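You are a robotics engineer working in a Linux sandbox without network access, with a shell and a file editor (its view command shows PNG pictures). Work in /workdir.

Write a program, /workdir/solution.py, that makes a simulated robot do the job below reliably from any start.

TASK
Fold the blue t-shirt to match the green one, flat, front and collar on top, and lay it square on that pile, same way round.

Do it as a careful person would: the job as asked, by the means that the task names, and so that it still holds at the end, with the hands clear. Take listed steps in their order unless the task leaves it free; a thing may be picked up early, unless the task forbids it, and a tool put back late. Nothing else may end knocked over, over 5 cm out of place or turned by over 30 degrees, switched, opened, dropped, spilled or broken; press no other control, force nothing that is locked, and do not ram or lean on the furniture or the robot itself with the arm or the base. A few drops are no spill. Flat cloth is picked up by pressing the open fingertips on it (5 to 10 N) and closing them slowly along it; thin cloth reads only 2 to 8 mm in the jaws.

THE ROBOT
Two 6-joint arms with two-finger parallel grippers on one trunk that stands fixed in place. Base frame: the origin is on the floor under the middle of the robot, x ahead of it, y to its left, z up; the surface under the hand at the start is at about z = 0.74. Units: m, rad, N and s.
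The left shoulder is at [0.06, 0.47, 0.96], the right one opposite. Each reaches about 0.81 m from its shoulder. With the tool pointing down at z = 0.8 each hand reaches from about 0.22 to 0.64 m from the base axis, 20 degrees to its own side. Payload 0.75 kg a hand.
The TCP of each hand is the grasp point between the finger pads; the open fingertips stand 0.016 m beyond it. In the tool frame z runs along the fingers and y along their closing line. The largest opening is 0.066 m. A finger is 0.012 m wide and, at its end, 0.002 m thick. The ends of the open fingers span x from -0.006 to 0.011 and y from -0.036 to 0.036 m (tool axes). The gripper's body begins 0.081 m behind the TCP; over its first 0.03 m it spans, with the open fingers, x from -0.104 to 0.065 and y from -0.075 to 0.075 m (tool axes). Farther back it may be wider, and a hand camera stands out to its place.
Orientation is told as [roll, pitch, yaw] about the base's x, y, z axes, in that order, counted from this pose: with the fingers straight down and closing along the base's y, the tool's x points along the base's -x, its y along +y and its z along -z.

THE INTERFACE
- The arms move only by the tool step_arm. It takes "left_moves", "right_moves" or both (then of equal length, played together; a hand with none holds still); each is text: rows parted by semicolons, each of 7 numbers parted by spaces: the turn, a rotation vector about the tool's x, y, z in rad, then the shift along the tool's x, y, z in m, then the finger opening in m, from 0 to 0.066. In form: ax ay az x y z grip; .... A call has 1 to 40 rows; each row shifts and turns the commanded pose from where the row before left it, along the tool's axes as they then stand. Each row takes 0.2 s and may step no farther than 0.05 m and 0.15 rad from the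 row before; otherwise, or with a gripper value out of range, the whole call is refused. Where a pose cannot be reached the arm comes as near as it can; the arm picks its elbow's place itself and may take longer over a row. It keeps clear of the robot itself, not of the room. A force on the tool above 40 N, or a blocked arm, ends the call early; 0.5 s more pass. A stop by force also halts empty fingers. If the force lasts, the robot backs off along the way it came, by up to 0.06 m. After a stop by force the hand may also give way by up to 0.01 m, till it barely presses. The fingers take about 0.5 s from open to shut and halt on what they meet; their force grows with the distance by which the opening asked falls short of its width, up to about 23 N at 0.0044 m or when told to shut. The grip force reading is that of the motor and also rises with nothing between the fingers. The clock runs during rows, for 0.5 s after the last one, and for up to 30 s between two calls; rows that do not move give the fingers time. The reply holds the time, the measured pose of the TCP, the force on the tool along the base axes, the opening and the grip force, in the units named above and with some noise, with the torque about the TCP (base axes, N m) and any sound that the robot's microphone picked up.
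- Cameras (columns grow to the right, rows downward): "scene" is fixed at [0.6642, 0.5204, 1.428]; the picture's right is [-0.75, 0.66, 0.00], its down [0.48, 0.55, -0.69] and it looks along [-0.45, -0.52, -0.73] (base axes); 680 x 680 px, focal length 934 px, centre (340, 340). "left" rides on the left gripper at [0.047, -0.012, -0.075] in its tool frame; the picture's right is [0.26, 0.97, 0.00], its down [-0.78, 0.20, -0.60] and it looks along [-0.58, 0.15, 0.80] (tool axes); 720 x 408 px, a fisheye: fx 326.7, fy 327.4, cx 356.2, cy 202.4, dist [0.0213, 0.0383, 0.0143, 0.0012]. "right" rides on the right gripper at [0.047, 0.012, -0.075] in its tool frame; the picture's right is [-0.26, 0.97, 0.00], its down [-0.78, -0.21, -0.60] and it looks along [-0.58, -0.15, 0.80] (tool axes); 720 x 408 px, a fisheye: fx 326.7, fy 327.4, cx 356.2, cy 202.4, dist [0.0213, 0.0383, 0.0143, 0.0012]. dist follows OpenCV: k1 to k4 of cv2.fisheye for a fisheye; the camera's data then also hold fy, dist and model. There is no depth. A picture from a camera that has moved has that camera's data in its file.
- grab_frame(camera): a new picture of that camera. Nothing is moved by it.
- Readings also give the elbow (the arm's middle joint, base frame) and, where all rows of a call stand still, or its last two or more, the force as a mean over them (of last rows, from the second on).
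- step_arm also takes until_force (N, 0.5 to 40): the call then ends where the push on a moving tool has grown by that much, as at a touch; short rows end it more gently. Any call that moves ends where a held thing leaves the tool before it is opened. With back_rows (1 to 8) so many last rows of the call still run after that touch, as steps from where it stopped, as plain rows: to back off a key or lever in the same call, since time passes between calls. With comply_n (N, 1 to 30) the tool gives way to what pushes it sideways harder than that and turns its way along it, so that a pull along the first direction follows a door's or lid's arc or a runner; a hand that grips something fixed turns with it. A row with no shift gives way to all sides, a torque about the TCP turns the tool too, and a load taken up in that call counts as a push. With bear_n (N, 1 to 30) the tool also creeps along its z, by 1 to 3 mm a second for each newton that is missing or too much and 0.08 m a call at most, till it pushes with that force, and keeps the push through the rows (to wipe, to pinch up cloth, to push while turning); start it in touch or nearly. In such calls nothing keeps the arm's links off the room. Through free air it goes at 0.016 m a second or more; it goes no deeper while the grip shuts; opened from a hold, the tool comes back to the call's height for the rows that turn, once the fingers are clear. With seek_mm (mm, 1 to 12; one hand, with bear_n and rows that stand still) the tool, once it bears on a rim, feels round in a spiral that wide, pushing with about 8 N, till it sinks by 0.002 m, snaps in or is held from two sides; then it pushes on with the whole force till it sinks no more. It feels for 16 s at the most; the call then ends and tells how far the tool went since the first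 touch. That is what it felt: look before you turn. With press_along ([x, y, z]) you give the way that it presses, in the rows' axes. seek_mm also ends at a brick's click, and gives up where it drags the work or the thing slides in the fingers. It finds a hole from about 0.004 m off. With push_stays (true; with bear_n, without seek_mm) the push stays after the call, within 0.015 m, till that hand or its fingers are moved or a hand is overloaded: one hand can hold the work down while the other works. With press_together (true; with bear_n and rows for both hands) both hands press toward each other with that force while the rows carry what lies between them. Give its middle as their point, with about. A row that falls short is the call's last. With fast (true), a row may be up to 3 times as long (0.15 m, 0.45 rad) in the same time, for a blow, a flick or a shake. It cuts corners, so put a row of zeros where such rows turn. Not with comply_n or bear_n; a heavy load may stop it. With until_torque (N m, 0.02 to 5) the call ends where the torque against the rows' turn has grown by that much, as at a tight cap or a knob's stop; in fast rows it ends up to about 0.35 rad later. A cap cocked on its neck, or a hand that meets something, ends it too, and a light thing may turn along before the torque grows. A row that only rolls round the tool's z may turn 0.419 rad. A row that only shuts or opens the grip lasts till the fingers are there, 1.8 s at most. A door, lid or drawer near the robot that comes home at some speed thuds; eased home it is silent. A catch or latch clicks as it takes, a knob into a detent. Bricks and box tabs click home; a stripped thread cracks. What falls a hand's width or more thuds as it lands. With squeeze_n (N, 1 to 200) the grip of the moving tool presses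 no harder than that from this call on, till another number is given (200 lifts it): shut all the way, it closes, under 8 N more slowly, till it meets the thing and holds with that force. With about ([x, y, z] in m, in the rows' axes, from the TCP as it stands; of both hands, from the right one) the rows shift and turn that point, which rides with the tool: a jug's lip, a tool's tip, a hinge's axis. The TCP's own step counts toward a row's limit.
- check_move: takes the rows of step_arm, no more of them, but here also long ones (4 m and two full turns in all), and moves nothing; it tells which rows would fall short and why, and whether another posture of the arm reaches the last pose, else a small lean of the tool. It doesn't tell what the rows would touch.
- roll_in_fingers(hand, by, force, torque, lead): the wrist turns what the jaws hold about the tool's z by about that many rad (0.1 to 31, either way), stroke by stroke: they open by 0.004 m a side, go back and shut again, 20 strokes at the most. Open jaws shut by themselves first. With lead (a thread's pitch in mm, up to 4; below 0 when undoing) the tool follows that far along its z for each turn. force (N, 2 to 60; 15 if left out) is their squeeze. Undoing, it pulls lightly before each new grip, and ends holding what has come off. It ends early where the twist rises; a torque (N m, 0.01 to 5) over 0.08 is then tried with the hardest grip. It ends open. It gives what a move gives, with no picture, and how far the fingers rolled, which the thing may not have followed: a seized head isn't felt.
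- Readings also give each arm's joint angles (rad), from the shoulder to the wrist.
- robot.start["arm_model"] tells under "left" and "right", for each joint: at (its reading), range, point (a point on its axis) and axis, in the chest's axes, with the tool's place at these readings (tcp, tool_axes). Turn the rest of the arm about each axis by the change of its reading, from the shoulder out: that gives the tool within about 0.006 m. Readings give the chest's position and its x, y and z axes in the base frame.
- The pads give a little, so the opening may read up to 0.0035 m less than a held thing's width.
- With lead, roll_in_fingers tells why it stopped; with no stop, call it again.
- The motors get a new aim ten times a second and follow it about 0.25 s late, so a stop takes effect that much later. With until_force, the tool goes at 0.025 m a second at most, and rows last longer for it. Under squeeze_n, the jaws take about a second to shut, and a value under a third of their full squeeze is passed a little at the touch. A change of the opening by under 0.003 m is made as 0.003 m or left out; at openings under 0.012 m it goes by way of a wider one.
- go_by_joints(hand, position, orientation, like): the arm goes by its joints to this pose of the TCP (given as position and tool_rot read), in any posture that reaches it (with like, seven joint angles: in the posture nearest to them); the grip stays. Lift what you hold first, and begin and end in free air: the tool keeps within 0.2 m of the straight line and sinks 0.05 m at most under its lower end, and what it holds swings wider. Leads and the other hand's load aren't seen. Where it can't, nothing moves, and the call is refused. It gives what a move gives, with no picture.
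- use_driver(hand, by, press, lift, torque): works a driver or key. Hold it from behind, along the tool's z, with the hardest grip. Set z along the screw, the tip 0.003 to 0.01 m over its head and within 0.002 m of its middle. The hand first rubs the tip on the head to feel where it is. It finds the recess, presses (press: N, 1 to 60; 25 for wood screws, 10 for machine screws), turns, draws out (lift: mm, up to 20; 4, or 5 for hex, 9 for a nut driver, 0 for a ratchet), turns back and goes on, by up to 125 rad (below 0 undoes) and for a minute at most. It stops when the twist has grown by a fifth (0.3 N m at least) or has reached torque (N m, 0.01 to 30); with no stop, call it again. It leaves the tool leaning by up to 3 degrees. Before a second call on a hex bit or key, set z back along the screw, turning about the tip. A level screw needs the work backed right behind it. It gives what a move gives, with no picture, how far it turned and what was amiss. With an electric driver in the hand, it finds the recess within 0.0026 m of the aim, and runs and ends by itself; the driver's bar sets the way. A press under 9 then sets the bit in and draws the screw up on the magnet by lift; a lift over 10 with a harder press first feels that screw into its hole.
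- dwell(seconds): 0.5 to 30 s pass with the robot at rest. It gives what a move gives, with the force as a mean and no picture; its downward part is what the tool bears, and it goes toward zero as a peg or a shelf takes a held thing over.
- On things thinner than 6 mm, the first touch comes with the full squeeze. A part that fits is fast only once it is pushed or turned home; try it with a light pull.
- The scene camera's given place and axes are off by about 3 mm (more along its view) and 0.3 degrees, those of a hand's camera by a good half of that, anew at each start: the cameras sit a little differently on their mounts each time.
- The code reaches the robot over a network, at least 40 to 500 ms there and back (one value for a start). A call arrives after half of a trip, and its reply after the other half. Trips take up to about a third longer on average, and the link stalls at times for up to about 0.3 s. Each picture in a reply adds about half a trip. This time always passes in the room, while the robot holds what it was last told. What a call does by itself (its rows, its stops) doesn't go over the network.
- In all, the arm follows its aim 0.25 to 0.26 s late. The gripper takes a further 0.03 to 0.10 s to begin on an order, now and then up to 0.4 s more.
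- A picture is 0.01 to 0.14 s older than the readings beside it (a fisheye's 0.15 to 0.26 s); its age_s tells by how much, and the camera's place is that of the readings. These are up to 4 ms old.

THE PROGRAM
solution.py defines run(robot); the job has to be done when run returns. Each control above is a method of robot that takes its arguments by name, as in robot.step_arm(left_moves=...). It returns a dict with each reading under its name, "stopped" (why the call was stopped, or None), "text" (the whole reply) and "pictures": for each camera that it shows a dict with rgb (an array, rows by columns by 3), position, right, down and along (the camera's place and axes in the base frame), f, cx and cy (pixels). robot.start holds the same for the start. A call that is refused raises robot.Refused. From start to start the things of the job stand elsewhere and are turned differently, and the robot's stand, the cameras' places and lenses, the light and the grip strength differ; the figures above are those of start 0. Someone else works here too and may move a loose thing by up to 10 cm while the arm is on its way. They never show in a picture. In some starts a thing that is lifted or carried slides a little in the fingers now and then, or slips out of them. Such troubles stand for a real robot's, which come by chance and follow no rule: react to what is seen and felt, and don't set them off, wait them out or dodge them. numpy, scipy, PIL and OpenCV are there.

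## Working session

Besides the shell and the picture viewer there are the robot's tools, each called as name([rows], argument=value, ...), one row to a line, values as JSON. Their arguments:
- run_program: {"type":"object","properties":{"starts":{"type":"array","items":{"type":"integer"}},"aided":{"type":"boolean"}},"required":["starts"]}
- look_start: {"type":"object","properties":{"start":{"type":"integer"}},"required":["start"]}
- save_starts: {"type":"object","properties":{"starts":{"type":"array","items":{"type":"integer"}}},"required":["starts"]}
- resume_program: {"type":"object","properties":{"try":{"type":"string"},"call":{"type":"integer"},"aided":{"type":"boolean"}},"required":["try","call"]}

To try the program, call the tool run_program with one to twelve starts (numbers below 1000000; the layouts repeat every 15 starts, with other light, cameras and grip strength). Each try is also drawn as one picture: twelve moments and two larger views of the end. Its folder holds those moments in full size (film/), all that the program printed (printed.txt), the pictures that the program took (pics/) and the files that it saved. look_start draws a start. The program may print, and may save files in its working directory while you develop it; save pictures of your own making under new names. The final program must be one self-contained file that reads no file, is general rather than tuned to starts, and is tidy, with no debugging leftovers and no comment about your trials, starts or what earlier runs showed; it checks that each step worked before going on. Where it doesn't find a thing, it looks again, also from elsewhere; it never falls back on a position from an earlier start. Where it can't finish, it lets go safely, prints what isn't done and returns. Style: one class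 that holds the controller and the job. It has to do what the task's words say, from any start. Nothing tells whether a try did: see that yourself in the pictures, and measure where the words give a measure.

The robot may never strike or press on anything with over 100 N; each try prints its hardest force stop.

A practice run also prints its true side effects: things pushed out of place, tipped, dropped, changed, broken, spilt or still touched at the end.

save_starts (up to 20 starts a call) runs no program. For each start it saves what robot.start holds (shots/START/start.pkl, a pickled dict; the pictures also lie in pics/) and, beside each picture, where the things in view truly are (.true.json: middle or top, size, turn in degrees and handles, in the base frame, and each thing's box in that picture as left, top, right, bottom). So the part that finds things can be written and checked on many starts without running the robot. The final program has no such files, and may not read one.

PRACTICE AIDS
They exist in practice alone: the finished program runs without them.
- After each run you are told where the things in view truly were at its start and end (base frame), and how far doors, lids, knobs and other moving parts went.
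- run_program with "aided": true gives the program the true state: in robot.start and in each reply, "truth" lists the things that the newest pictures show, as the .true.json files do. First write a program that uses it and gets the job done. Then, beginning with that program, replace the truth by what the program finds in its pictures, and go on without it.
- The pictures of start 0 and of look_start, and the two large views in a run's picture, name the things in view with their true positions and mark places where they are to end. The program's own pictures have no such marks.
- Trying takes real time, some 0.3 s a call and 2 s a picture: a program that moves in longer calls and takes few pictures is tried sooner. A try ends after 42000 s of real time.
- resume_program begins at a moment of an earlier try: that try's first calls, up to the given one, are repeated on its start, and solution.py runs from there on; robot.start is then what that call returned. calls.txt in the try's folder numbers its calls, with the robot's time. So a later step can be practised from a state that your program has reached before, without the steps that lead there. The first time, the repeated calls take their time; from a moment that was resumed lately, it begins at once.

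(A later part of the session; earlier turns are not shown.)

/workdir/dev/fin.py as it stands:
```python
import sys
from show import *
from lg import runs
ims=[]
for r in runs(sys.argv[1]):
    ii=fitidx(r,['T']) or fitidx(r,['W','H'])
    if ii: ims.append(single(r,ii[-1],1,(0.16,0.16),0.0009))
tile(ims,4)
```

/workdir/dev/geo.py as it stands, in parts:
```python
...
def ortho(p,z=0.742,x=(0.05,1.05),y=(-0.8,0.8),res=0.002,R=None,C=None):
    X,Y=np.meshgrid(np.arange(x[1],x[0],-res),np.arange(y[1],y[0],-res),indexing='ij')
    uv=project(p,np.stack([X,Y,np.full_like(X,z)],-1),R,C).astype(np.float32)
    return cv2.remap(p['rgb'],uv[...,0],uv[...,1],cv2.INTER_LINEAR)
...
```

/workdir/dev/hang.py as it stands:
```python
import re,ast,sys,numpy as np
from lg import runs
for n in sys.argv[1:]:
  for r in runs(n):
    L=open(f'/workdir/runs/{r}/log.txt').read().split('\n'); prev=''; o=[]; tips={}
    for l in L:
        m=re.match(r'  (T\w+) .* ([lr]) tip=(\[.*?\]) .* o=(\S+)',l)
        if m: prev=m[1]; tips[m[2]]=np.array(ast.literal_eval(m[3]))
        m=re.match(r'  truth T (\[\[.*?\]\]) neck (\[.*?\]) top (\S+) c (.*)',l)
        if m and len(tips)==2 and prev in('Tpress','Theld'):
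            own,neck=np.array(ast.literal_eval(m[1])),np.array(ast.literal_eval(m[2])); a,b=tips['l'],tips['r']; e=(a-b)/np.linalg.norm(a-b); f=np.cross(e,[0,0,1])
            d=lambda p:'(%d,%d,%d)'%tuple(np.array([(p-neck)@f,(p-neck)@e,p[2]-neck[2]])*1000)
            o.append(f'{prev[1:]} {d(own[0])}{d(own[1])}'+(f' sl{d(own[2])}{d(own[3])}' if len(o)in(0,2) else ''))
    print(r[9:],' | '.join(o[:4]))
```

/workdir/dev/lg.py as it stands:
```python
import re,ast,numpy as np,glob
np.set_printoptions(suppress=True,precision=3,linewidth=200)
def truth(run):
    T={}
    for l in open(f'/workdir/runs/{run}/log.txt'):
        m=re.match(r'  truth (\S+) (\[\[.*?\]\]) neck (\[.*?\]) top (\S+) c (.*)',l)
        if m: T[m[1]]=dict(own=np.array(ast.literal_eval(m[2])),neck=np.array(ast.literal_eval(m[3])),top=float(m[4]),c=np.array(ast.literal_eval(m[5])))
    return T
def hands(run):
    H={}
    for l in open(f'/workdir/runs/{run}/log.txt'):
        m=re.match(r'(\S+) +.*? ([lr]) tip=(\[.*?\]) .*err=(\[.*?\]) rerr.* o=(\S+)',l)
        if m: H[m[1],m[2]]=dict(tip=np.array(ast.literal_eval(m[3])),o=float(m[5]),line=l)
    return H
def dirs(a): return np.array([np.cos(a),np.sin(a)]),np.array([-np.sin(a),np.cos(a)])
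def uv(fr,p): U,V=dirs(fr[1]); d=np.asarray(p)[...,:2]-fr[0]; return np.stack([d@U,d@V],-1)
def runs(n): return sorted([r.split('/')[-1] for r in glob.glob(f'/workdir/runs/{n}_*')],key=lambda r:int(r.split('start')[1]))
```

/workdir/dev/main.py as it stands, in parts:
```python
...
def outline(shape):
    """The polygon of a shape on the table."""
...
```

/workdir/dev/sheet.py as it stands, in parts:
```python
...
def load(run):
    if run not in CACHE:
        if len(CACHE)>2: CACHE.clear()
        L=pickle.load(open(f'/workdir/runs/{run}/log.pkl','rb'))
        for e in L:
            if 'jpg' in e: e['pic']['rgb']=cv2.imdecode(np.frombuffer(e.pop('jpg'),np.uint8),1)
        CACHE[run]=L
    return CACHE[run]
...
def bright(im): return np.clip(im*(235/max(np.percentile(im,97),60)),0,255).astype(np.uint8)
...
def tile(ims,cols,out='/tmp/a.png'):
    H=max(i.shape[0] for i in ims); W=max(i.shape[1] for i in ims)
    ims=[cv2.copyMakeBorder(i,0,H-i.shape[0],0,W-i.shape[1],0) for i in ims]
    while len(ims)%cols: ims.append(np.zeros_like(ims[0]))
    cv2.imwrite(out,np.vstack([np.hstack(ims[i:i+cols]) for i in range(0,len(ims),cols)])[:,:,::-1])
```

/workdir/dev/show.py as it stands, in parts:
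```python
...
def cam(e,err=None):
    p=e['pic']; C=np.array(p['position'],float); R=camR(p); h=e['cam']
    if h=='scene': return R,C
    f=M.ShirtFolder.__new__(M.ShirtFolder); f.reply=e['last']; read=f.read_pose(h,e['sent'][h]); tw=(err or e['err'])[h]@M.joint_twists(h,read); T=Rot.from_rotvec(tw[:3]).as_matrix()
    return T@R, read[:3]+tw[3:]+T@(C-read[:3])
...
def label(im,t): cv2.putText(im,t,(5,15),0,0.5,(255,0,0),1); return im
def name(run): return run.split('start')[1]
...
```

run_program(starts=[0,1,2,3,5,6,7,9,10,11,13,14], aided=true)

```text
start 0: the program ran to its end; ended at 210 s after 171 calls; force stops 1, the hardest at 40 N; side effects: none; picture: runs/018_start0/film.png
truly, at the start (base frame, m): blue t-shirt middle [0.522, 0.172, 0.742], its own corners (two of the hem, then the upper outer ends) [[0.268, 0.043, 0.742], [0.319, 0.372, 0.742], [0.675, 0.403, 0.743], [0.596, -0.095, 0.743]], the middle of its top edge [0.722, 0.141, 0.742], 100% lying open; folded green t-shirt middle [0.499, -0.256, 0.771], turned -83.0 degrees; folded red t-shirt middle [0.501, -0.26, 0.75], turned -85.0 degrees
truly, at the end (base frame, m): blue t-shirt middle [0.491, -0.255, 0.791], its own corners (two of the hem, then the upper outer ends) [[0.521, -0.128, 0.742], [0.58, -0.347, 0.78], [0.543, -0.217, 0.787], [0.568, -0.253, 0.787]], the middle of its top edge [0.615, -0.251, 0.774], 33% lying open; folded green t-shirt middle [0.495, -0.263, 0.771], turned -78.0 degrees; folded red t-shirt middle [0.503, -0.255, 0.75], turned -83.0 degrees

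start 1: the program ran to its end; ended at 273 s after 192 calls; force stops 0; side effects: none; picture: runs/018_start1/film.png
truly, at the start (base frame, m): blue t-shirt middle [0.526, 0.11, 0.742], its own corners (two of the hem, then the upper outer ends) [[0.332, -0.099, 0.742], [0.266, 0.227, 0.742], [0.588, 0.38, 0.743], [0.689, -0.114, 0.743]], the middle of its top edge [0.725, 0.151, 0.742], 100% lying open; folded green t-shirt middle [0.572, -0.359, 0.771], turned -112.0 degrees; folded red t-shirt middle [0.566, -0.362, 0.75], turned -114.0 degrees
truly, at the end (base frame, m): blue t-shirt middle [0.547, -0.347, 0.795], its own corners (two of the hem, then the upper outer ends) [[0.634, -0.304, 0.787], [0.616, -0.429, 0.784], [0.588, -0.282, 0.797], [0.585, -0.41, 0.803]], the middle of its top edge [0.669, -0.385, 0.783], 29% lying open; folded green t-shirt middle [0.564, -0.359, 0.771], turned -108.0 degrees; folded red t-shirt middle [0.56, -0.361, 0.75], turned -107.0 degrees

start 2: the program ran to its end; ended at 234 s after 170 calls; force stops 0; side effects: none; picture: runs/018_start2/film.png
truly, at the start (base frame, m): blue t-shirt middle [0.522, 0.084, 0.742], its own corners (two of the hem, then the upper outer ends) [[0.25, -0.001, 0.742], [0.354, 0.315, 0.742], [0.71, 0.287, 0.743], [0.552, -0.192, 0.743]], the middle of its top edge [0.714, 0.02, 0.742], 100% lying open; folded green t-shirt middle [0.411, -0.404, 0.771], turned -82.0 degrees; folded red t-shirt middle [0.413, -0.408, 0.75], turned -85.0 degrees
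truly, at the end (base frame, m): blue t-shirt middle [0.411, -0.402, 0.793], its own corners (two of the hem, then the upper outer ends) [[0.478, -0.303, 0.761], [0.5, -0.479, 0.785], [0.435, -0.368, 0.792], [0.496, -0.339, 0.783]], the middle of its top edge [0.526, -0.418, 0.783], 32% lying open; folded green t-shirt middle [0.412, -0.408, 0.771], turned -85.0 degrees; folded red t-shirt middle [0.415, -0.397, 0.75], turned -86.0 degrees

start 3: the program ran to its end; ended at 273 s after 200 calls; force stops 0; side effects: none; picture: runs/018_start3/film.png
truly, at the start (base frame, m): blue t-shirt middle [0.435, 0.184, 0.742], its own corners (two of the hem, then the upper outer ends) [[0.193, 0.033, 0.742], [0.215, 0.365, 0.742], [0.566, 0.428, 0.743], [0.533, -0.076, 0.743]], the middle of its top edge [0.637, 0.17, 0.742], 100% lying open; folded green t-shirt middle [0.457, -0.265, 0.771], turned -112.0 degrees; folded red t-shirt middle [0.451, -0.268, 0.75], turned -115.0 degrees
truly, at the end (base frame, m): blue t-shirt middle [0.476, -0.274, 0.794], its own corners (two of the hem, then the upper outer ends) [[0.578, -0.223, 0.788], [0.533, -0.392, 0.787], [0.521, -0.234, 0.795], [0.507, -0.332, 0.793]], the middle of its top edge [0.587, -0.316, 0.783], 30% lying open; folded green t-shirt middle [0.488, -0.274, 0.771], turned -105.0 degrees; folded red t-shirt middle [0.488, -0.278, 0.75], turned -104.0 degrees

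start 5: the program ran to its end; ended at 298 s after 206 calls; force stops 0; side effects: none; picture: runs/018_start5/film.png
truly, at the start (base frame, m): blue t-shirt middle [0.427, -0.062, 0.742], its own corners (two of the hem, then the upper outer ends) [[0.185, -0.212, 0.742], [0.207, 0.12, 0.742], [0.559, 0.182, 0.743], [0.524, -0.321, 0.743]], the middle of its top edge [0.629, -0.075, 0.742], 100% lying open; folded green t-shirt middle [0.44, -0.46, 0.771], turned -59.0 degrees
truly, at the end (base frame, m): blue t-shirt middle [0.427, -0.466, 0.793], its own corners (two of the hem, then the upper outer ends) [[0.437, -0.335, 0.767], [0.535, -0.46, 0.786], [0.446, -0.397, 0.796], [0.483, -0.491, 0.796]], the middle of its top edge [0.521, -0.393, 0.783], 30% lying open; folded green t-shirt middle [0.437, -0.461, 0.771], turned -56.0 degrees; folded red t-shirt middle [0.436, -0.466, 0.75], turned -58.0 degrees

start 6: the program ran to its end; ended at 328 s after 176 calls; force stops 0; side effects: none; picture: runs/018_start6/film.png
truly, at the start (base frame, m): blue t-shirt middle [0.441, 0.127, 0.742], its own corners (two of the hem, then the upper outer ends) [[0.216, -0.048, 0.742], [0.203, 0.284, 0.742], [0.546, 0.384, 0.743], [0.566, -0.12, 0.743]], the middle of its top edge [0.644, 0.135, 0.742], 100% lying open; folded green t-shirt middle [0.468, -0.355, 0.771], turned -76.0 degrees; folded red t-shirt middle [0.47, -0.357, 0.75], turned -79.0 degrees
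truly, at the end (base frame, m): blue t-shirt middle [0.433, -0.353, 0.796], its own corners (two of the hem, then the upper outer ends) [[0.499, -0.298, 0.786], [0.517, -0.399, 0.793], [0.444, -0.288, 0.794], [0.492, -0.373, 0.802]], the middle of its top edge [0.554, -0.315, 0.783], 28% lying open; folded green t-shirt middle [0.46, -0.35, 0.771], turned -76.0 degrees; folded red t-shirt middle [0.46, -0.346, 0.75], turned -77.0 degrees

start 7: the program ran to its end; ended at 228 s after 176 calls; force stops 0; side effects: none; picture: runs/018_start7/film.png
truly, at the start (base frame, m): blue t-shirt middle [0.43, 0.061, 0.742], its own corners (two of the hem, then the upper outer ends) [[0.186, -0.086, 0.742], [0.213, 0.246, 0.742], [0.565, 0.303, 0.743], [0.524, -0.2, 0.743]], the middle of its top edge [0.632, 0.045, 0.742], 100% lying open; folded green t-shirt middle [0.467, -0.42, 0.771], turned -102.0 degrees; folded red t-shirt middle [0.463, -0.431, 0.75], turned -105.0 degrees
truly, at the end (base frame, m): blue t-shirt middle [0.464, -0.396, 0.79], its own corners (two of the hem, then the upper outer ends) [[0.558, -0.341, 0.771], [0.506, -0.522, 0.785], [0.518, -0.397, 0.789], [0.502, -0.427, 0.79]], the middle of its top edge [0.585, -0.41, 0.765], 33% lying open; folded green t-shirt middle [0.454, -0.42, 0.771], turned -103.0 degrees; folded red t-shirt middle [0.457, -0.416, 0.75], turned -106.0 degrees

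start 9: the program ran to its end; ended at 204 s after 173 calls; force stops 0; side effects: none; picture: runs/018_start9/film.png
truly, at the start (base frame, m): blue t-shirt middle [0.513, 0.174, 0.742], its own corners (two of the hem, then the upper outer ends) [[0.281, 0.008, 0.742], [0.282, 0.341, 0.742], [0.628, 0.426, 0.743], [0.627, -0.079, 0.743]], the middle of its top edge [0.716, 0.174, 0.742], 100% lying open; folded green t-shirt middle [0.441, -0.314, 0.771], turned -87.0 degrees
truly, at the end (base frame, m): blue t-shirt middle [0.421, -0.302, 0.793], its own corners (two of the hem, then the upper outer ends) [[0.506, -0.23, 0.789], [0.52, -0.373, 0.791], [0.459, -0.254, 0.793], [0.46, -0.364, 0.8]], the middle of its top edge [0.537, -0.271, 0.783], 29% lying open; folded green t-shirt middle [0.438, -0.307, 0.771], turned -86.0 degrees; folded red t-shirt middle [0.441, -0.299, 0.75], turned -86.0 degrees

start 10: the program ran to its end; ended at 214 s after 176 calls; force stops 0; side effects: none; picture: runs/018_start10/film.png
truly, at the start (base frame, m): blue t-shirt middle [0.453, 0.169, 0.742], its own corners (two of the hem, then the upper outer ends) [[0.184, 0.075, 0.742], [0.278, 0.395, 0.742], [0.635, 0.379, 0.743], [0.491, -0.105, 0.743]], the middle of its top edge [0.647, 0.112, 0.742], 100% lying open; folded green t-shirt middle [0.421, -0.257, 0.771], turned -89.0 degrees; folded red t-shirt middle [0.42, -0.266, 0.75], turned -92.0 degrees
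truly, at the end (base frame, m): blue t-shirt middle [0.414, -0.254, 0.795], its own corners (two of the hem, then the upper outer ends) [[0.514, -0.207, 0.789], [0.508, -0.338, 0.785], [0.43, -0.197, 0.795], [0.446, -0.294, 0.8]], the middle of its top edge [0.528, -0.263, 0.782], 27% lying open; folded green t-shirt middle [0.415, -0.251, 0.771], turned -94.0 degrees; folded red t-shirt middle [0.415, -0.255, 0.75], turned -93.0 degrees

start 11: the program ran to its end; ended at 270 s after 183 calls; force stops 1, the hardest at 40 N; side effects: none; picture: runs/018_start11/film.png
truly, at the start (base frame, m): blue t-shirt middle [0.481, 0.118, 0.742], its own corners (two of the hem, then the upper outer ends) [[0.224, -0.006, 0.742], [0.282, 0.322, 0.742], [0.638, 0.347, 0.743], [0.551, -0.15, 0.743]], the middle of its top edge [0.681, 0.083, 0.742], 100% lying open; folded green t-shirt middle [0.454, -0.301, 0.771], turned -109.0 degrees; folded red t-shirt middle [0.449, -0.306, 0.75], turned -112.0 degrees
truly, at the end (base frame, m): blue t-shirt middle [0.43, -0.283, 0.795], its own corners (two of the hem, then the upper outer ends) [[0.499, -0.274, 0.788], [0.497, -0.349, 0.792], [0.486, -0.238, 0.793], [0.457, -0.355, 0.801]], the middle of its top edge [0.55, -0.333, 0.782], 28% lying open; folded green t-shirt middle [0.442, -0.295, 0.771], turned -112.0 degrees; folded red t-shirt middle [0.442, -0.292, 0.75], turned -111.0 degrees

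start 13: the program ran to its end; ended at 277 s after 188 calls; force stops 0; side effects: none; picture: runs/018_start13/film.png
truly, at the start (base frame, m): blue t-shirt middle [0.467, 0.211, 0.742], its own corners (two of the hem, then the upper outer ends) [[0.217, 0.075, 0.742], [0.258, 0.405, 0.742], [0.612, 0.447, 0.743], [0.55, -0.053, 0.743]], the middle of its top edge [0.668, 0.186, 0.742], 100% lying open; folded green t-shirt middle [0.394, -0.259, 0.771], turned -84.0 degrees; folded red t-shirt middle [0.396, -0.264, 0.75], turned -87.0 degrees
truly, at the end (base frame, m): blue t-shirt middle [0.377, -0.245, 0.794], its own corners (two of the hem, then the upper outer ends) [[0.456, -0.177, 0.791], [0.493, -0.293, 0.786], [0.386, -0.183, 0.792], [0.396, -0.269, 0.792]], the middle of its top edge [0.489, -0.217, 0.783], 28% lying open; folded green t-shirt middle [0.396, -0.251, 0.771], turned -83.0 degrees; folded red t-shirt middle [0.398, -0.247, 0.75], turned -84.0 degrees

start 14: the program ran to its end; ended at 249 s after 176 calls; force stops 0; side effects: none; picture: runs/018_start14/film.png
truly, at the start (base frame, m): blue t-shirt middle [0.435, 0.058, 0.742], its own corners (two of the hem, then the upper outer ends) [[0.206, -0.112, 0.742], [0.201, 0.221, 0.742], [0.545, 0.312, 0.743], [0.554, -0.193, 0.743]], the middle of its top edge [0.638, 0.061, 0.742], 100% lying open; folded green t-shirt middle [0.456, -0.423, 0.771], turned -105.0 degrees
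truly, at the end (base frame, m): blue t-shirt middle [0.44, -0.418, 0.792], its own corners (two of the hem, then the upper outer ends) [[0.55, -0.328, 0.769], [0.501, -0.529, 0.787], [0.486, -0.386, 0.787], [0.472, -0.476, 0.797]], the middle of its top edge [0.564, -0.432, 0.783], 32% lying open; folded green t-shirt middle [0.452, -0.422, 0.771], turned -106.0 degrees; folded red t-shirt middle [0.454, -0.419, 0.75], turned -106.0 degrees
```

```bash
cd /workdir/dev; python fin.py 018; python score.py 018; python flap.py 018; python hang.py 018; for d in ../runs/018_*; do echo -n "${d##*/} "; grep -E "^  (Hshut|Tshut)" $d/log.txt | awk '{printf "%s%s %s  ", substr($1,1,1),$5,$NF}'; echo; done; grep SHORT ../runs/018_*/log.txt | cut -c1-250
```

```text
  0 len  241 wid sh  208 fold  178 | edges far  +19 near   -7 L   +7 R  +17 | neck v  -8 ang -5.4 skew  +8 hem u  -66  -54 v +127 -100 top  33 open 0.33 | pile   8  +5 t=209.8 ['SHORT H']
  1 len  237 wid sh  143 fold  170 | edges far  +13 near   -5 L   +3 R   -2 | neck v  +5 ang +8.7 skew  -4 hem u  -58  -37 v  +74  -51 top  43 open 0.29 | pile   8  +4 t=272.4 
  2 len  228 wid sh  234 fold  171 | edges far  +12 near  -14 L  +30 R  +15 | neck v -27 ang +2.2 skew  +6 hem u  -38  -31 v  +99  -78 top  38 open 0.32 | pile   4  -3 t=233.7 
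  3 len  232 wid sh  180 fold  175 | edges far   +6 near   -3 L   -5 R   +1 | neck v -12 ang -1.9 skew  +8 hem u  -33  -32 v  +73 -102 top  37 open 0.3 | pile  32  +7 t=272.6 
  5 len  224 wid sh  181 fold  171 | edges far   +7 near  -12 L   -5 R   -3 | neck v +10 ang -0.0 skew  -1 hem u  -37  -26 v +104  -54 top  41 open 0.3 | pile   3  +3 t=297.2 
  6 len  239 wid sh  171 fold  150 | edges far   -1 near  +11 L   +6 R  -12 | neck v  +2 ang +5.8 skew  +5 hem u  -49  -56 v  +41  -61 top  40 open 0.28 | pile   9  +0 t=327.3 
  7 len  238 wid sh  193 fold  191 | edges far  +25 near  -16 L  +22 R  -18 | neck v +19 ang -0.5 skew  +9 hem u  -42  -52 v +100  -88 top  31 open 0.33 | pile  13  -1 t=227.9 
  9 len  235 wid sh  173 fold  162 | edges far   +1 near   +5 L   +6 R  -12 | neck v +20 ang +4.3 skew -14 hem u  -28  -24 v  +72  -72 top  33 open 0.29 | pile   8  +1 t=203.4 
 10 len  223 wid sh  178 fold  173 | edges far  +13 near  -19 L   -0 R   -3 | neck v  -5 ang +3.1 skew  +3 hem u  -18  -15 v  +51  -80 top  32 open 0.27 | pile   8  -5 t=213.5 
 11 len  248 wid sh  168 fold  151 | edges far  +14 near   +6 L   +1 R  -13 | neck v  -2 ang +4.4 skew -13 hem u  -69  -43 v  +41  -29 top  44 open 0.28 | pile  13  -3 t=269.4 ['SHORT pre']
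 13 len  227 wid sh  175 fold  163 | edges far   -4 near   +2 L   -0 R  -14 | neck v +16 ang +1.6 skew  -9 hem u  -28   -5 v  +66  -54 top  35 open 0.28 | pile   8  +1 t=276.7 
 14 len  243 wid sh  189 fold  168 | edges far  +10 near   +4 L  +15 R   -0 | neck v +14 ang +6.9 skew -18 hem u  -42  -34 v +117  -89 top  35 open 0.32 | pile   4  -1 t=249.1 
0 [-1 [82 95]] R [- 15 87 97] [1 [85 84]] L [7 83 86 16 99 96] gap 102 Hshut 107 Hdown 98 fitH 116 fitT 233
1 [-1 [79 92]] R [- 11 88 83] [1 [82 85]] L [10 83 74 19 95 86] gap 74 Hshut 85 Hdown 63 fitH 85 fitT 128
2 [-1 [82 95]] R [- 5 81 85] [1 [88 88]] L [15 81 90 9 84 89] gap 66 Hshut 78 Hdown 83 fitH 86 fitT 172
3 [-1 [81 94]] R [- 9 83 91] [1 [86 84]] L [6 86 91 15 93 87] gap 66 Hshut 88 Hdown 98 fitH 102 fitT 171
5 [1 [80 93]] L [9 65 93 -] [-1 [92 82]] R [12 76 89 11 83 86] gap 97 Hshut 77 Hdown 95 fitH 97 fitT 158
6 [-1 [81 94]] R [- 9 75 83] [1 [90 87]] L [0 75 88 14 89 82] gap 52 Hshut 49 Hdown 48 fitH 51 fitT 103
7 [-1 [81 94]] R [- 9 75 77] [1 [91 91]] L [6 85 92 20 93 77] gap 100 Hshut 103 Hdown 105 fitH 110 fitT 188
9 [-1 [81 94]] R [- 13 77 75] [1 [89 91]] L [5 74 100 12 102 73] gap 57 Hshut 74 Hdown 75 fitH 90 fitT 146
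10 [-1 [80 93]] R [- 11 81 92] [1 [86 82]] L [2 86 80 17 84 89] gap 52 Hshut 61 Hdown 64 fitH 62 fitT 131
11 [-1 [80 93]] R [- 8 78 90] [1 [88 83]] L [11 79 78 16 75 92] gap 27 Hshut 28 Hdown 51 fitH 33 fitT 75
13 [-1 [81 94]] R [- 11 79 72] [1 [88 93]] L [14 92 91 10 80 74] gap 77 Hshut 80 Hdown 84 fitH 88 fitT -93 fitT 122
14 [-1 [80 93]] R [- 13 81 78] [1 [86 89]] L [9 77 93 9 90 81] gap 46 Hshut 36 Hdown 53 fitH 67 fitT 213
0 press (23,39,4)(26,-81,11) sl(104,51,12)(89,-35,12) | held (-23,106,39)(-23,-83,31) | held (-19,122,35)(-24,-85,35) sl(-39,46,66)(-14,7,52) | held (-71,125,8)(-49,-83,28)
1 press (14,36,5)(9,-51,12) sl(108,68,15)(95,-57,5) | held (-34,51,27)(-32,-43,27) | held (-33,54,29)(-31,-50,23) sl(-24,71,101)(-4,-40,80) | held (-59,50,31)(-22,-64,31)
2 press (-4,22,4)(-11,-66,0) sl(94,56,14)(86,-65,7) | held (-43,120,12)(-26,-71,4) | held (-39,111,14)(-26,-78,1) sl(-19,47,76)(-13,61,20) | held (-47,113,17)(-25,-50,23)
3 press (4,43,4)(9,-66,10) sl(97,54,9)(85,-33,14) | held (-17,54,24)(-5,-78,12) | held (-28,62,19)(-5,-75,12) sl(-17,49,94)(-10,-45,80) | held (-1,80,30)(-17,-67,22)
5 press (9,75,13)(17,-23,2) sl(89,40,6)(99,-76,10) | held (-30,79,22)(-22,-46,23) | held (-31,82,21)(-22,-60,21) sl(-8,36,70)(-17,-64,92) | held (-53,86,7)(-28,-64,19)
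6 press (30,0,11)(25,-50,8) sl(102,42,19)(76,-48,4) | held (-30,2,40)(-20,-66,39) | held (-31,1,40)(-20,-73,37) sl(-24,35,99)(-1,-51,75) | held (-34,8,43)(-17,-72,47)
7 press (18,27,5)(7,-89,21) sl(95,40,14)(97,-30,20) | held (-31,40,41)(-55,-125,41) | held (-34,43,38)(-54,-131,41) sl(-44,-5,67)(-38,-48,85) | held (-58,63,7)(-68,-112,34)
9 press (2,41,7)(11,-47,11) sl(86,42,14)(111,-64,10) | held (-31,46,22)(-15,-79,18) | held (-29,50,17)(-9,-72,24) sl(-20,28,76)(4,-70,103) | held (-26,37,25)(-7,-92,21)
10 press (-3,38,7)(-6,-21,2) sl(98,56,15)(87,-42,4) | held (-27,43,5)(-20,-70,-2) | held (-30,43,3)(-23,-69,-1) sl(-23,46,94)(0,-46,83) | held (-29,53,14)(-27,-72,10)
11 press (19,11,2)(13,-21,2) sl(112,51,17)(72,-64,6) | held (-15,20,43)(-7,-30,17) | held (-19,23,43)(-8,-36,18) sl(-6,60,86)(16,-53,76) | held (-60,9,30)(-13,-40,30)
13 press (-2,26,2)(13,-67,27) sl(99,45,10)(105,-34,13) | held (-27,42,11)(-18,-72,-2) | held (-33,44,6)(-19,-55,4) sl(-22,51,93)(-10,-29,110) | held (-22,40,37)(-19,-58,20)
14 press (8,29,3)(11,-37,4) sl(95,40,13)(104,-58,13) | held (-19,63,27)(-21,-55,30) | held (-23,71,23)(-17,-61,28) sl(-28,39,77)(-8,-61,98) | held (-28,104,9)(-46,-73,29)
018_start0 Hl o=0.0043  Hr o=0.0047  Tl o=0.0077  Tr o=0.0032  
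018_start1 Hl o=0.003  Hr o=0.0037  Tl o=0.0055  Tr o=0.0065  
018_start10 Hl o=0.0051  Hr o=0.007  Tl o=0.0051  Tr o=0.006  
018_start11 Hl o=0.0034  Hr o=0.0042  Tl o=0.0061  Tr o=0.0072  
018_start13 Hl o=0.0042  Hr o=0.0044  Tl o=0.0056  Tr o=0.006  
018_start14 Hl o=0.0052  Hr o=0.007  Tl o=0.0058  Tr o=0.0064  
018_start2 Hl o=0.0078  Hr o=0.0048  Tl o=0.0026  Tr o=0.0059  
018_start3 Hl o=0.0041  Hr o=0.0036  Tl o=0.0062  Tr o=0.0058  
018_start5 Hl o=0.0064  Hr o=0.0058  Tl o=0.0058  Tr o=0.0055  
018_start6 Hl o=0.0032  Hr o=0.0049  Tl o=0.0056  Tr o=0.0059  
018_start7 Hl o=0.0037  Hr o=0.0048  Tl o=0.0067  Tr o=0.0022  
018_start9 Hl o=0.007  Hr o=0.0059  Tl o=0.0064  Tr o=0.0062  
../runs/018_start0/log.txt:SHORT H 81 ['stopped in row 1 (left hand): the force on the tool passed its limit at 40 N (the readings are from after the stop); the commanded pose is now the measured one']
../runs/018_start11/log.txt:SHORT pre 49 ['stopped in row 4 (right hand): the force on the tool passed its limit at 40 N (the readings are from after the stop); the commanded pose is now the measured one']
```

View /tmp/a.png

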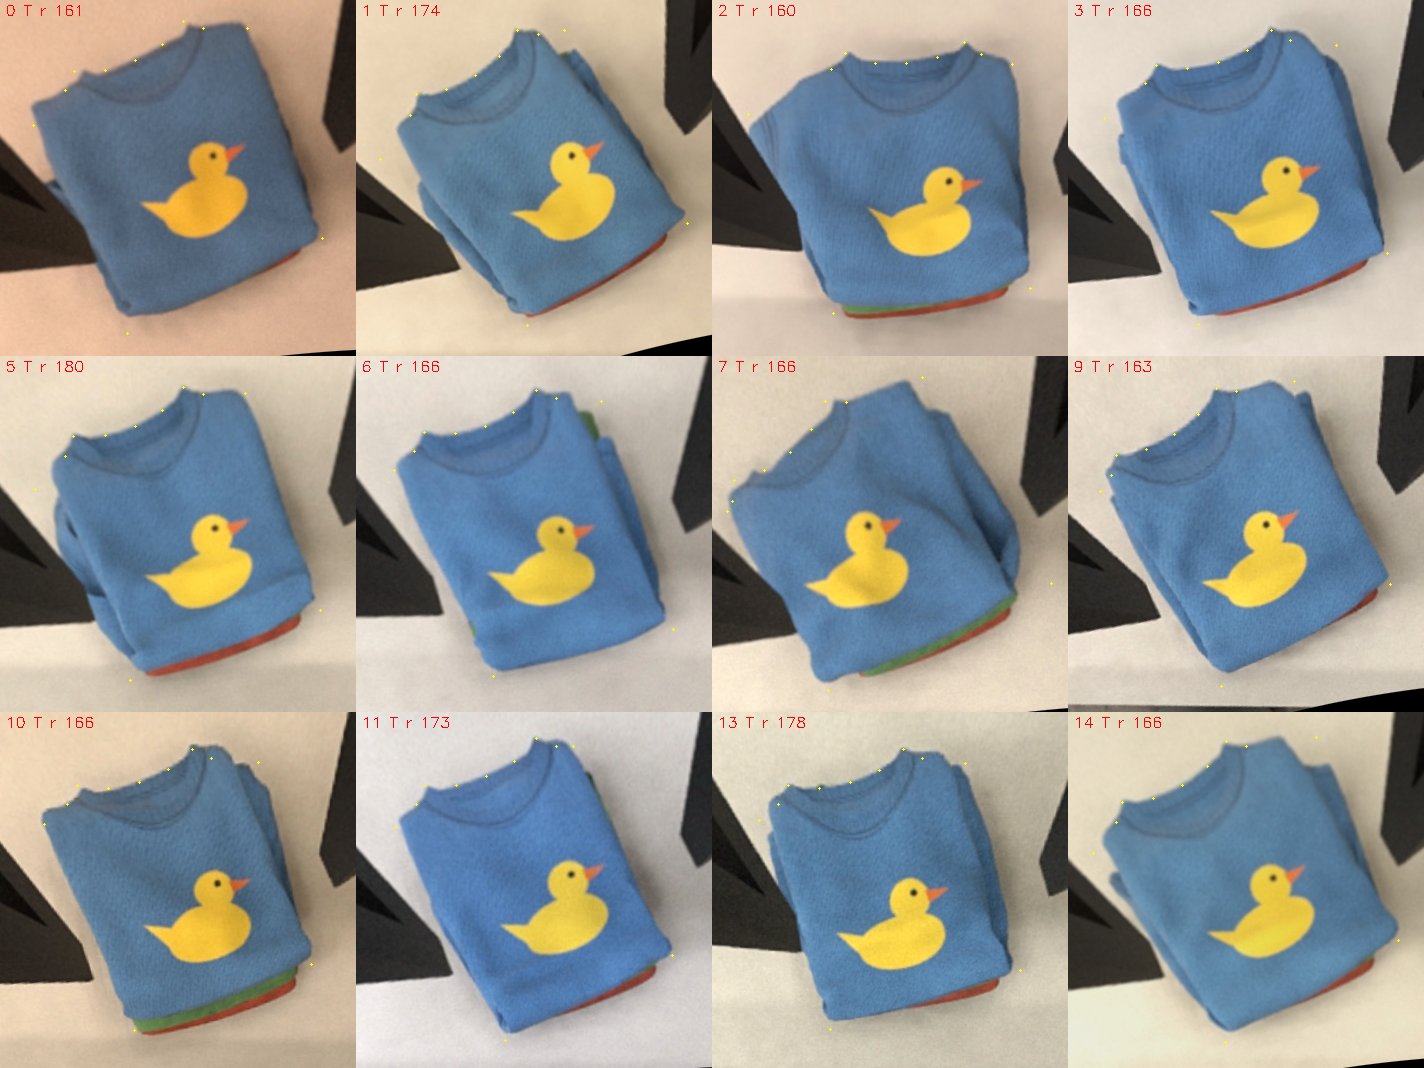

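```bash
cd /workdir/dev; cat > hemv.py <<'E'
import sys
from show import *
from lg import runs
ims=[]
for r in runs(sys.argv[1]):
    L=load(r)
    for c in ('left','right'):
        e=[e for e in L if e['tag']=='H' and 'corner' in e and e['cam']==c]
        if not e: continue
        e=e[0]; P=M.outline(e['corner']['shape']); m=(P[0]+P[-1])/2
        R,C=cam(e); im=bright(ortho(e['pic'],0.748,(m[0]-0.025,m[0]+0.125),(m[1]-0.105,m[1]+0.105),0.00055,R,C))
        ims.append(label(im,f'{name(r)} {c}'))
tile(ims,4)
E
python hemv.py 018
```

```text
(no output)
```

View /tmp/a.png

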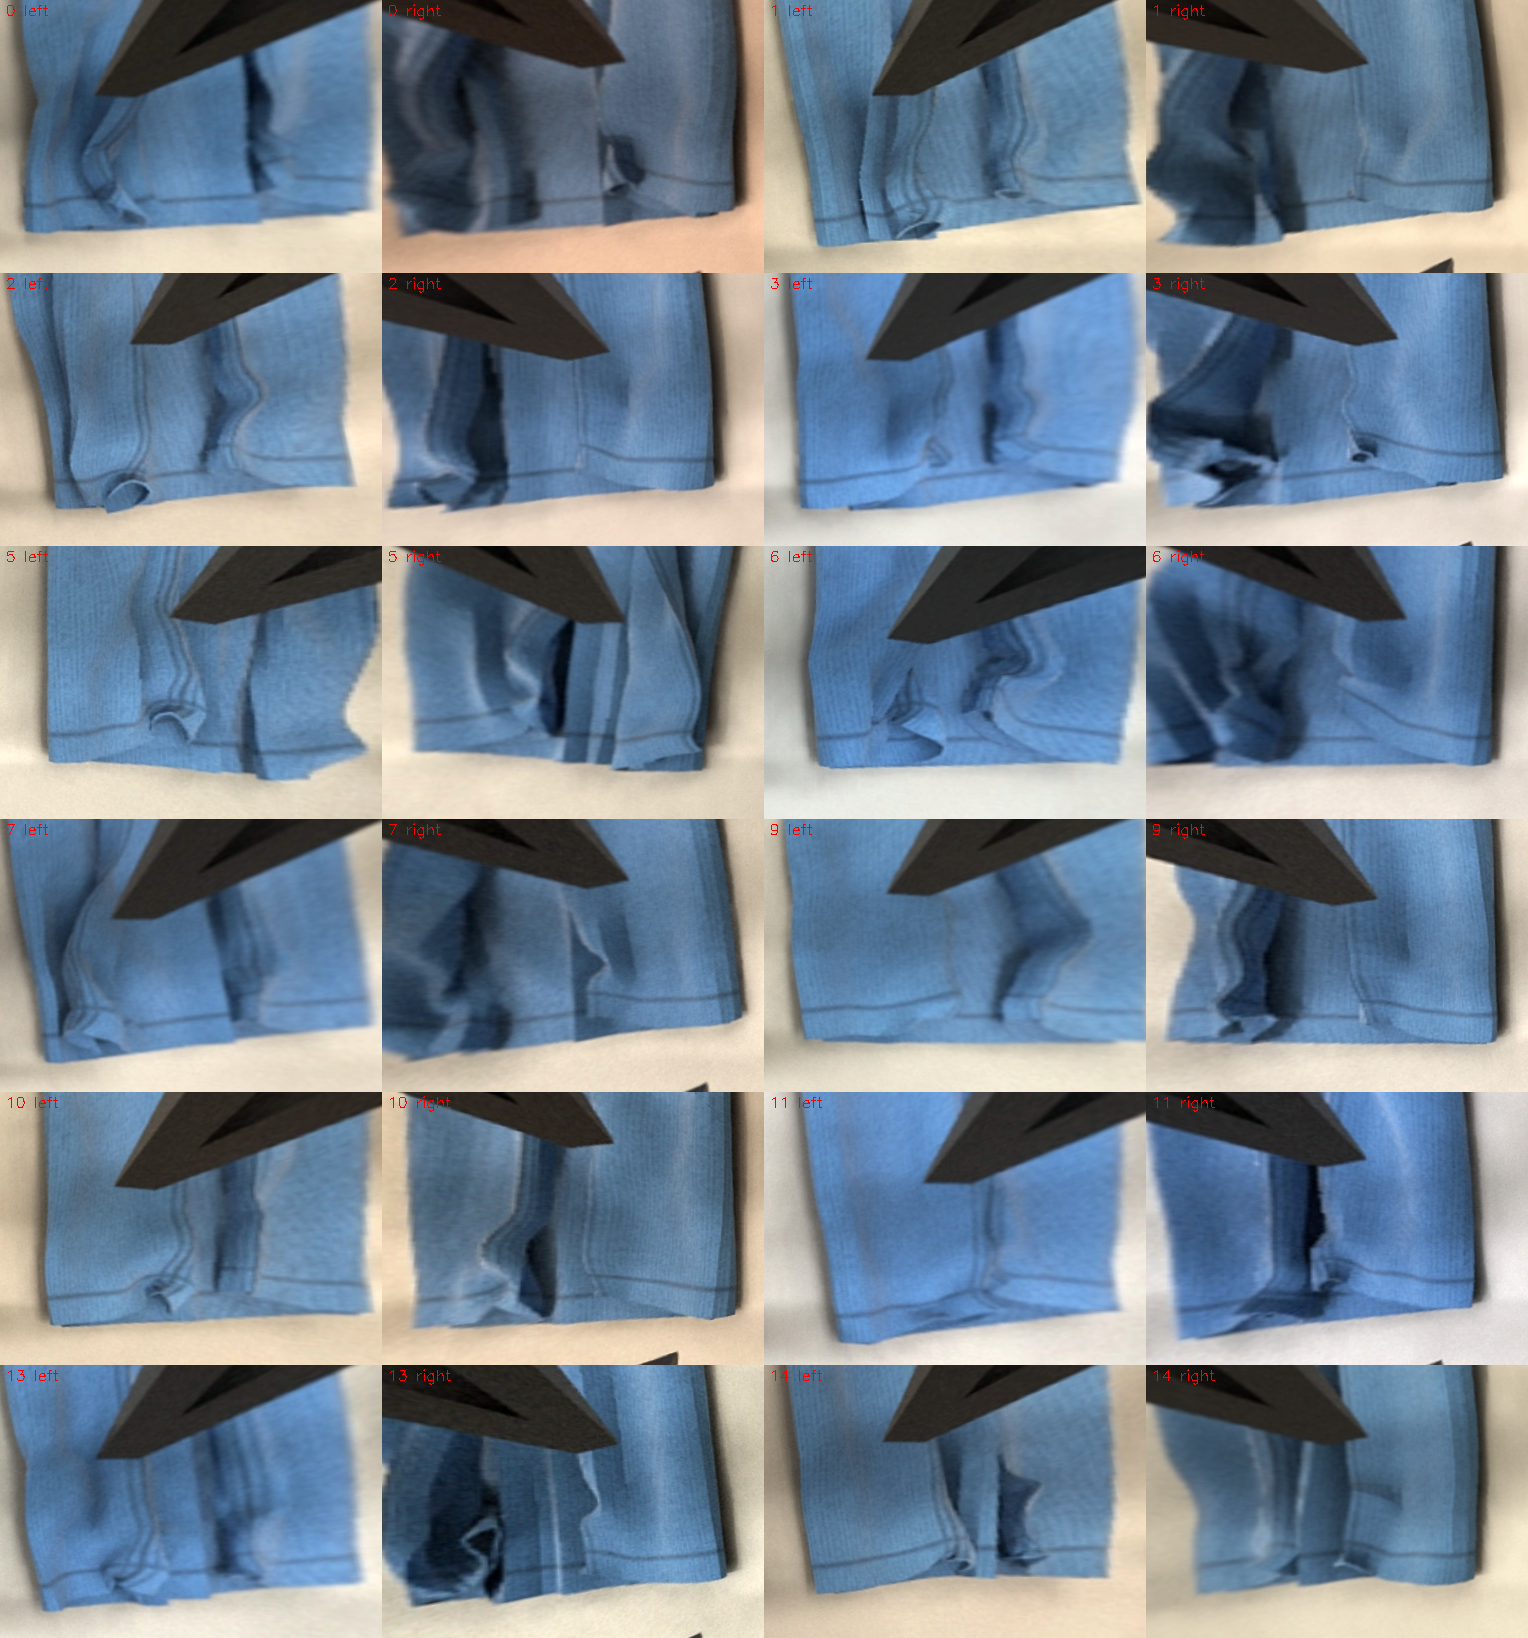

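```bash
cd /workdir/dev; python - <<'E'
from show import *
ims=[]
for k,c in ((0,'right'),(2,'left'),(7,'right'),(3,'right'),(9,'left'),(11,'right')):
    L=load(f'018_start{k}')
    for t in ('T','Tpress','Tshut','Theld'):
        e=[e for e in L if e['tag']==t and e['cam']==c and (t!='T' or 'corner' in e)][0]
        ims.append(label(cv2.resize(bright(e['pic']['rgb'])[:340,110:610],None,fx=0.8,fy=0.8,interpolation=cv2.INTER_AREA),f'{k} {t} {c}'))
tile(ims,4)
E
for k in 0 2 7 3 9 11; do echo $k; grep -E "^  (Tpress|Tshut)|shift T|FIT W" ../runs/018_start$k/log.txt | tail -7| cut -c1-200; done
```

```text
0
FIT W green 2 1.0 fr=[0.165, -0.302] 7.9 cuts=[229.0, 81.0, 92.0, 229.0, 90.0, 93.0] box=[0.502, -0.258] 9.0 [0.221, 0.178] t=140.8 w=1790 c=117
  shift T left [ -2. -12.]
  shift T right [ 1. -0.]
  Tpress     c=130 t=166.1 w=1874 l tip=[0.471, 0.189, 0.753] rot=[-91, -2, -35] err=[3, -4, 16] F=[-5.7, 3.3, 16.6] o=0.0447
  Tpress     c=130 t=166.1 w=1874 r tip=[0.465, 0.034, 0.747] rot=[89, 0, 34] err=[-1, 3, 10] F=[-3.0, -3.2, 6.2] o=0.044
  Tshut      c=133 t=168.1 w=1945 l tip=[0.474, 0.188, 0.752] rot=[-91, -1, -35] err=[6, -4, 15] F=[-1.9, 2.5, 15.4] o=0.0077
  Tshut      c=133 t=168.1 w=1945 r tip=[0.468, 0.033, 0.747] rot=[88, 0, 34] err=[2, 1, 10] F=[-4.6, -5.1, 5.7] o=0.0032
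2
FIT W green 2 1.0 fr=[0.083, -0.449] 7.8 cuts=[227.0, 82.0, 91.0, 227.0, 90.0, 95.0] box=[0.419, -0.406] 8.5 [0.223, 0.179] t=157.6 w=2118 c=116
  shift T left [-1. -6.]
  shift T right [ 2. 24.]
  Tpress     c=129 t=184.0 w=2217 l tip=[0.478, 0.162, 0.751] rot=[-86, 1, -34] err=[3, -2, 14] F=[-5.2, 4.3, 10.1] o=0.044
  Tpress     c=129 t=184.0 w=2217 r tip=[0.488, 0.044, 0.754] rot=[93, -2, 34] err=[4, 5, 17] F=[-7.6, -7.2, 9.5] o=0.0444
  Tshut      c=132 t=186.2 w=2313 l tip=[0.483, 0.162, 0.751] rot=[-86, 2, -34] err=[7, -2, 14] F=[-3.1, 2.0, 7.6] o=0.0026
  Tshut      c=132 t=186.2 w=2313 r tip=[0.489, 0.045, 0.754] rot=[94, -2, 35] err=[5, 6, 17] F=[0.8, 0.8, 6.7] o=0.0059
7
FIT W green 2 1.0 fr=[0.13, -0.345] -12.1 cuts=[229.0, 80.0, 90.0, 229.0, 90.0, 95.0] box=[0.462, -0.42] -11.3 [0.221, 0.178] t=155.2 w=1847 c=122
  shift T left [ -4. -11.]
  shift T right [-1.  0.]
  Tpress     c=135 t=180.1 w=1932 l tip=[0.477, 0.144, 0.753] rot=[-94, -4, -34] err=[4, -5, 16] F=[-4.8, 3.6, 14.2] o=0.0444
  Tpress     c=135 t=180.1 w=1932 r tip=[0.477, -0.007, 0.747] rot=[85, 1, 34] err=[0, 3, 10] F=[-4.3, -3.4, 6.7] o=0.044
  Tshut      c=138 t=182.0 w=1999 l tip=[0.479, 0.142, 0.754] rot=[-94, -3, -34] err=[6, -6, 17] F=[-4.4, 2.6, 13.2] o=0.0067
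  Tshut      c=138 t=182.0 w=1999 r tip=[0.478, -0.006, 0.748] rot=[85, 2, 34] err=[1, 4, 11] F=[-4.0, -3.0, 5.2] o=0.0022
3
FIT W green 2 1.0 fr=[0.149, -0.138] -23.0 cuts=[228.0, 81.0, 91.0, 228.0, 89.0, 94.0] box=[0.46, -0.273] -22.2 [0.222, 0.178] t=154.1 w=1837 c=122
  shift T left [-2.  0.]
  shift T right [-1. 13.]
  Tpress     c=135 t=179.7 w=1922 l tip=[0.469, 0.194, 0.748] rot=[-89, -1, -33] err=[3, -4, 11] F=[-5.0, 3.1, 10.9] o=0.0442
  Tpress     c=135 t=179.7 w=1922 r tip=[0.472, 0.08, 0.757] rot=[90, 1, 38] err=[0, 8, 20] F=[-2.5, -3.8, 7.4] o=0.0442
  Tshut      c=138 t=185.7 w=2153 l tip=[0.471, 0.193, 0.749] rot=[-90, 0, -34] err=[5, -4, 12] F=[-3.3, 1.1, 8.7] o=0.0062
  Tshut      c=138 t=185.7 w=2153 r tip=[0.472, 0.081, 0.757] rot=[90, 1, 38] err=[0, 8, 20] F=[-3.8, -3.2, 8.0] o=0.0058
9
FIT W green 2 1.0 fr=[0.11, -0.325] 2.4 cuts=[230.0, 80.0, 91.0, 229.0, 90.0, 94.0] box=[0.449, -0.313] 3.4 [0.221, 0.177] t=136.0 w=1767 c=119
  shift T left [  0. -13.]
  shift T right [-5. 14.]
  Tpress     c=132 t=160.9 w=1846 l tip=[0.477, 0.141, 0.753] rot=[-82, 4, -34] err=[3, -5, 16] F=[-6.7, 4.0, 13.8] o=0.0445
  Tpress     c=132 t=160.9 w=1846 r tip=[0.489, 0.032, 0.75] rot=[98, -5, 35] err=[0, 6, 13] F=[-7.9, -6.4, 8.0] o=0.0442
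  Tshut      c=135 t=162.8 w=1922 l tip=[0.479, 0.139, 0.753] rot=[-82, 4, -34] err=[4, -7, 16] F=[-3.7, 2.3, 13.0] o=0.0064
  Tshut      c=135 t=162.8 w=1922 r tip=[0.49, 0.034, 0.75] rot=[99, -5, 35] err=[1, 7, 13] F=[1.4, 0.2, 6.3] o=0.0062
11
FIT W green 2 1.0 fr=[0.143, -0.192] -19.6 cuts=[229.0, 81.0, 91.0, 229.0, 89.0, 93.0] box=[0.462, -0.308] -18.7 [0.221, 0.177] t=186.0 w=2432 c=129
  shift T left [-7.  3.]
  shift T right [ 1. 14.]
  Tpress     c=142 t=213.9 w=2523 l tip=[0.46, 0.167, 0.75] rot=[-90, -1, -34] err=[-2, -5, 13] F=[-4.3, 1.8, 3.0] o=0.0445
  Tpress     c=142 t=213.9 w=2523 r tip=[0.481, 0.066, 0.755] rot=[92, 1, 36] err=[0, 5, 18] F=[-6.9, -6.8, 7.9] o=0.0441
  Tshut      c=145 t=216.3 w=2598 l tip=[0.463, 0.168, 0.749] rot=[-89, 0, -34] err=[1, -5, 12] F=[-3.2, 1.7, 3.9] o=0.0061
  Tshut      c=145 t=216.3 w=2598 r tip=[0.482, 0.068, 0.755] rot=[92, 1, 37] err=[1, 7, 18] F=[-6.7, -4.9, 7.7] o=0.0072
```

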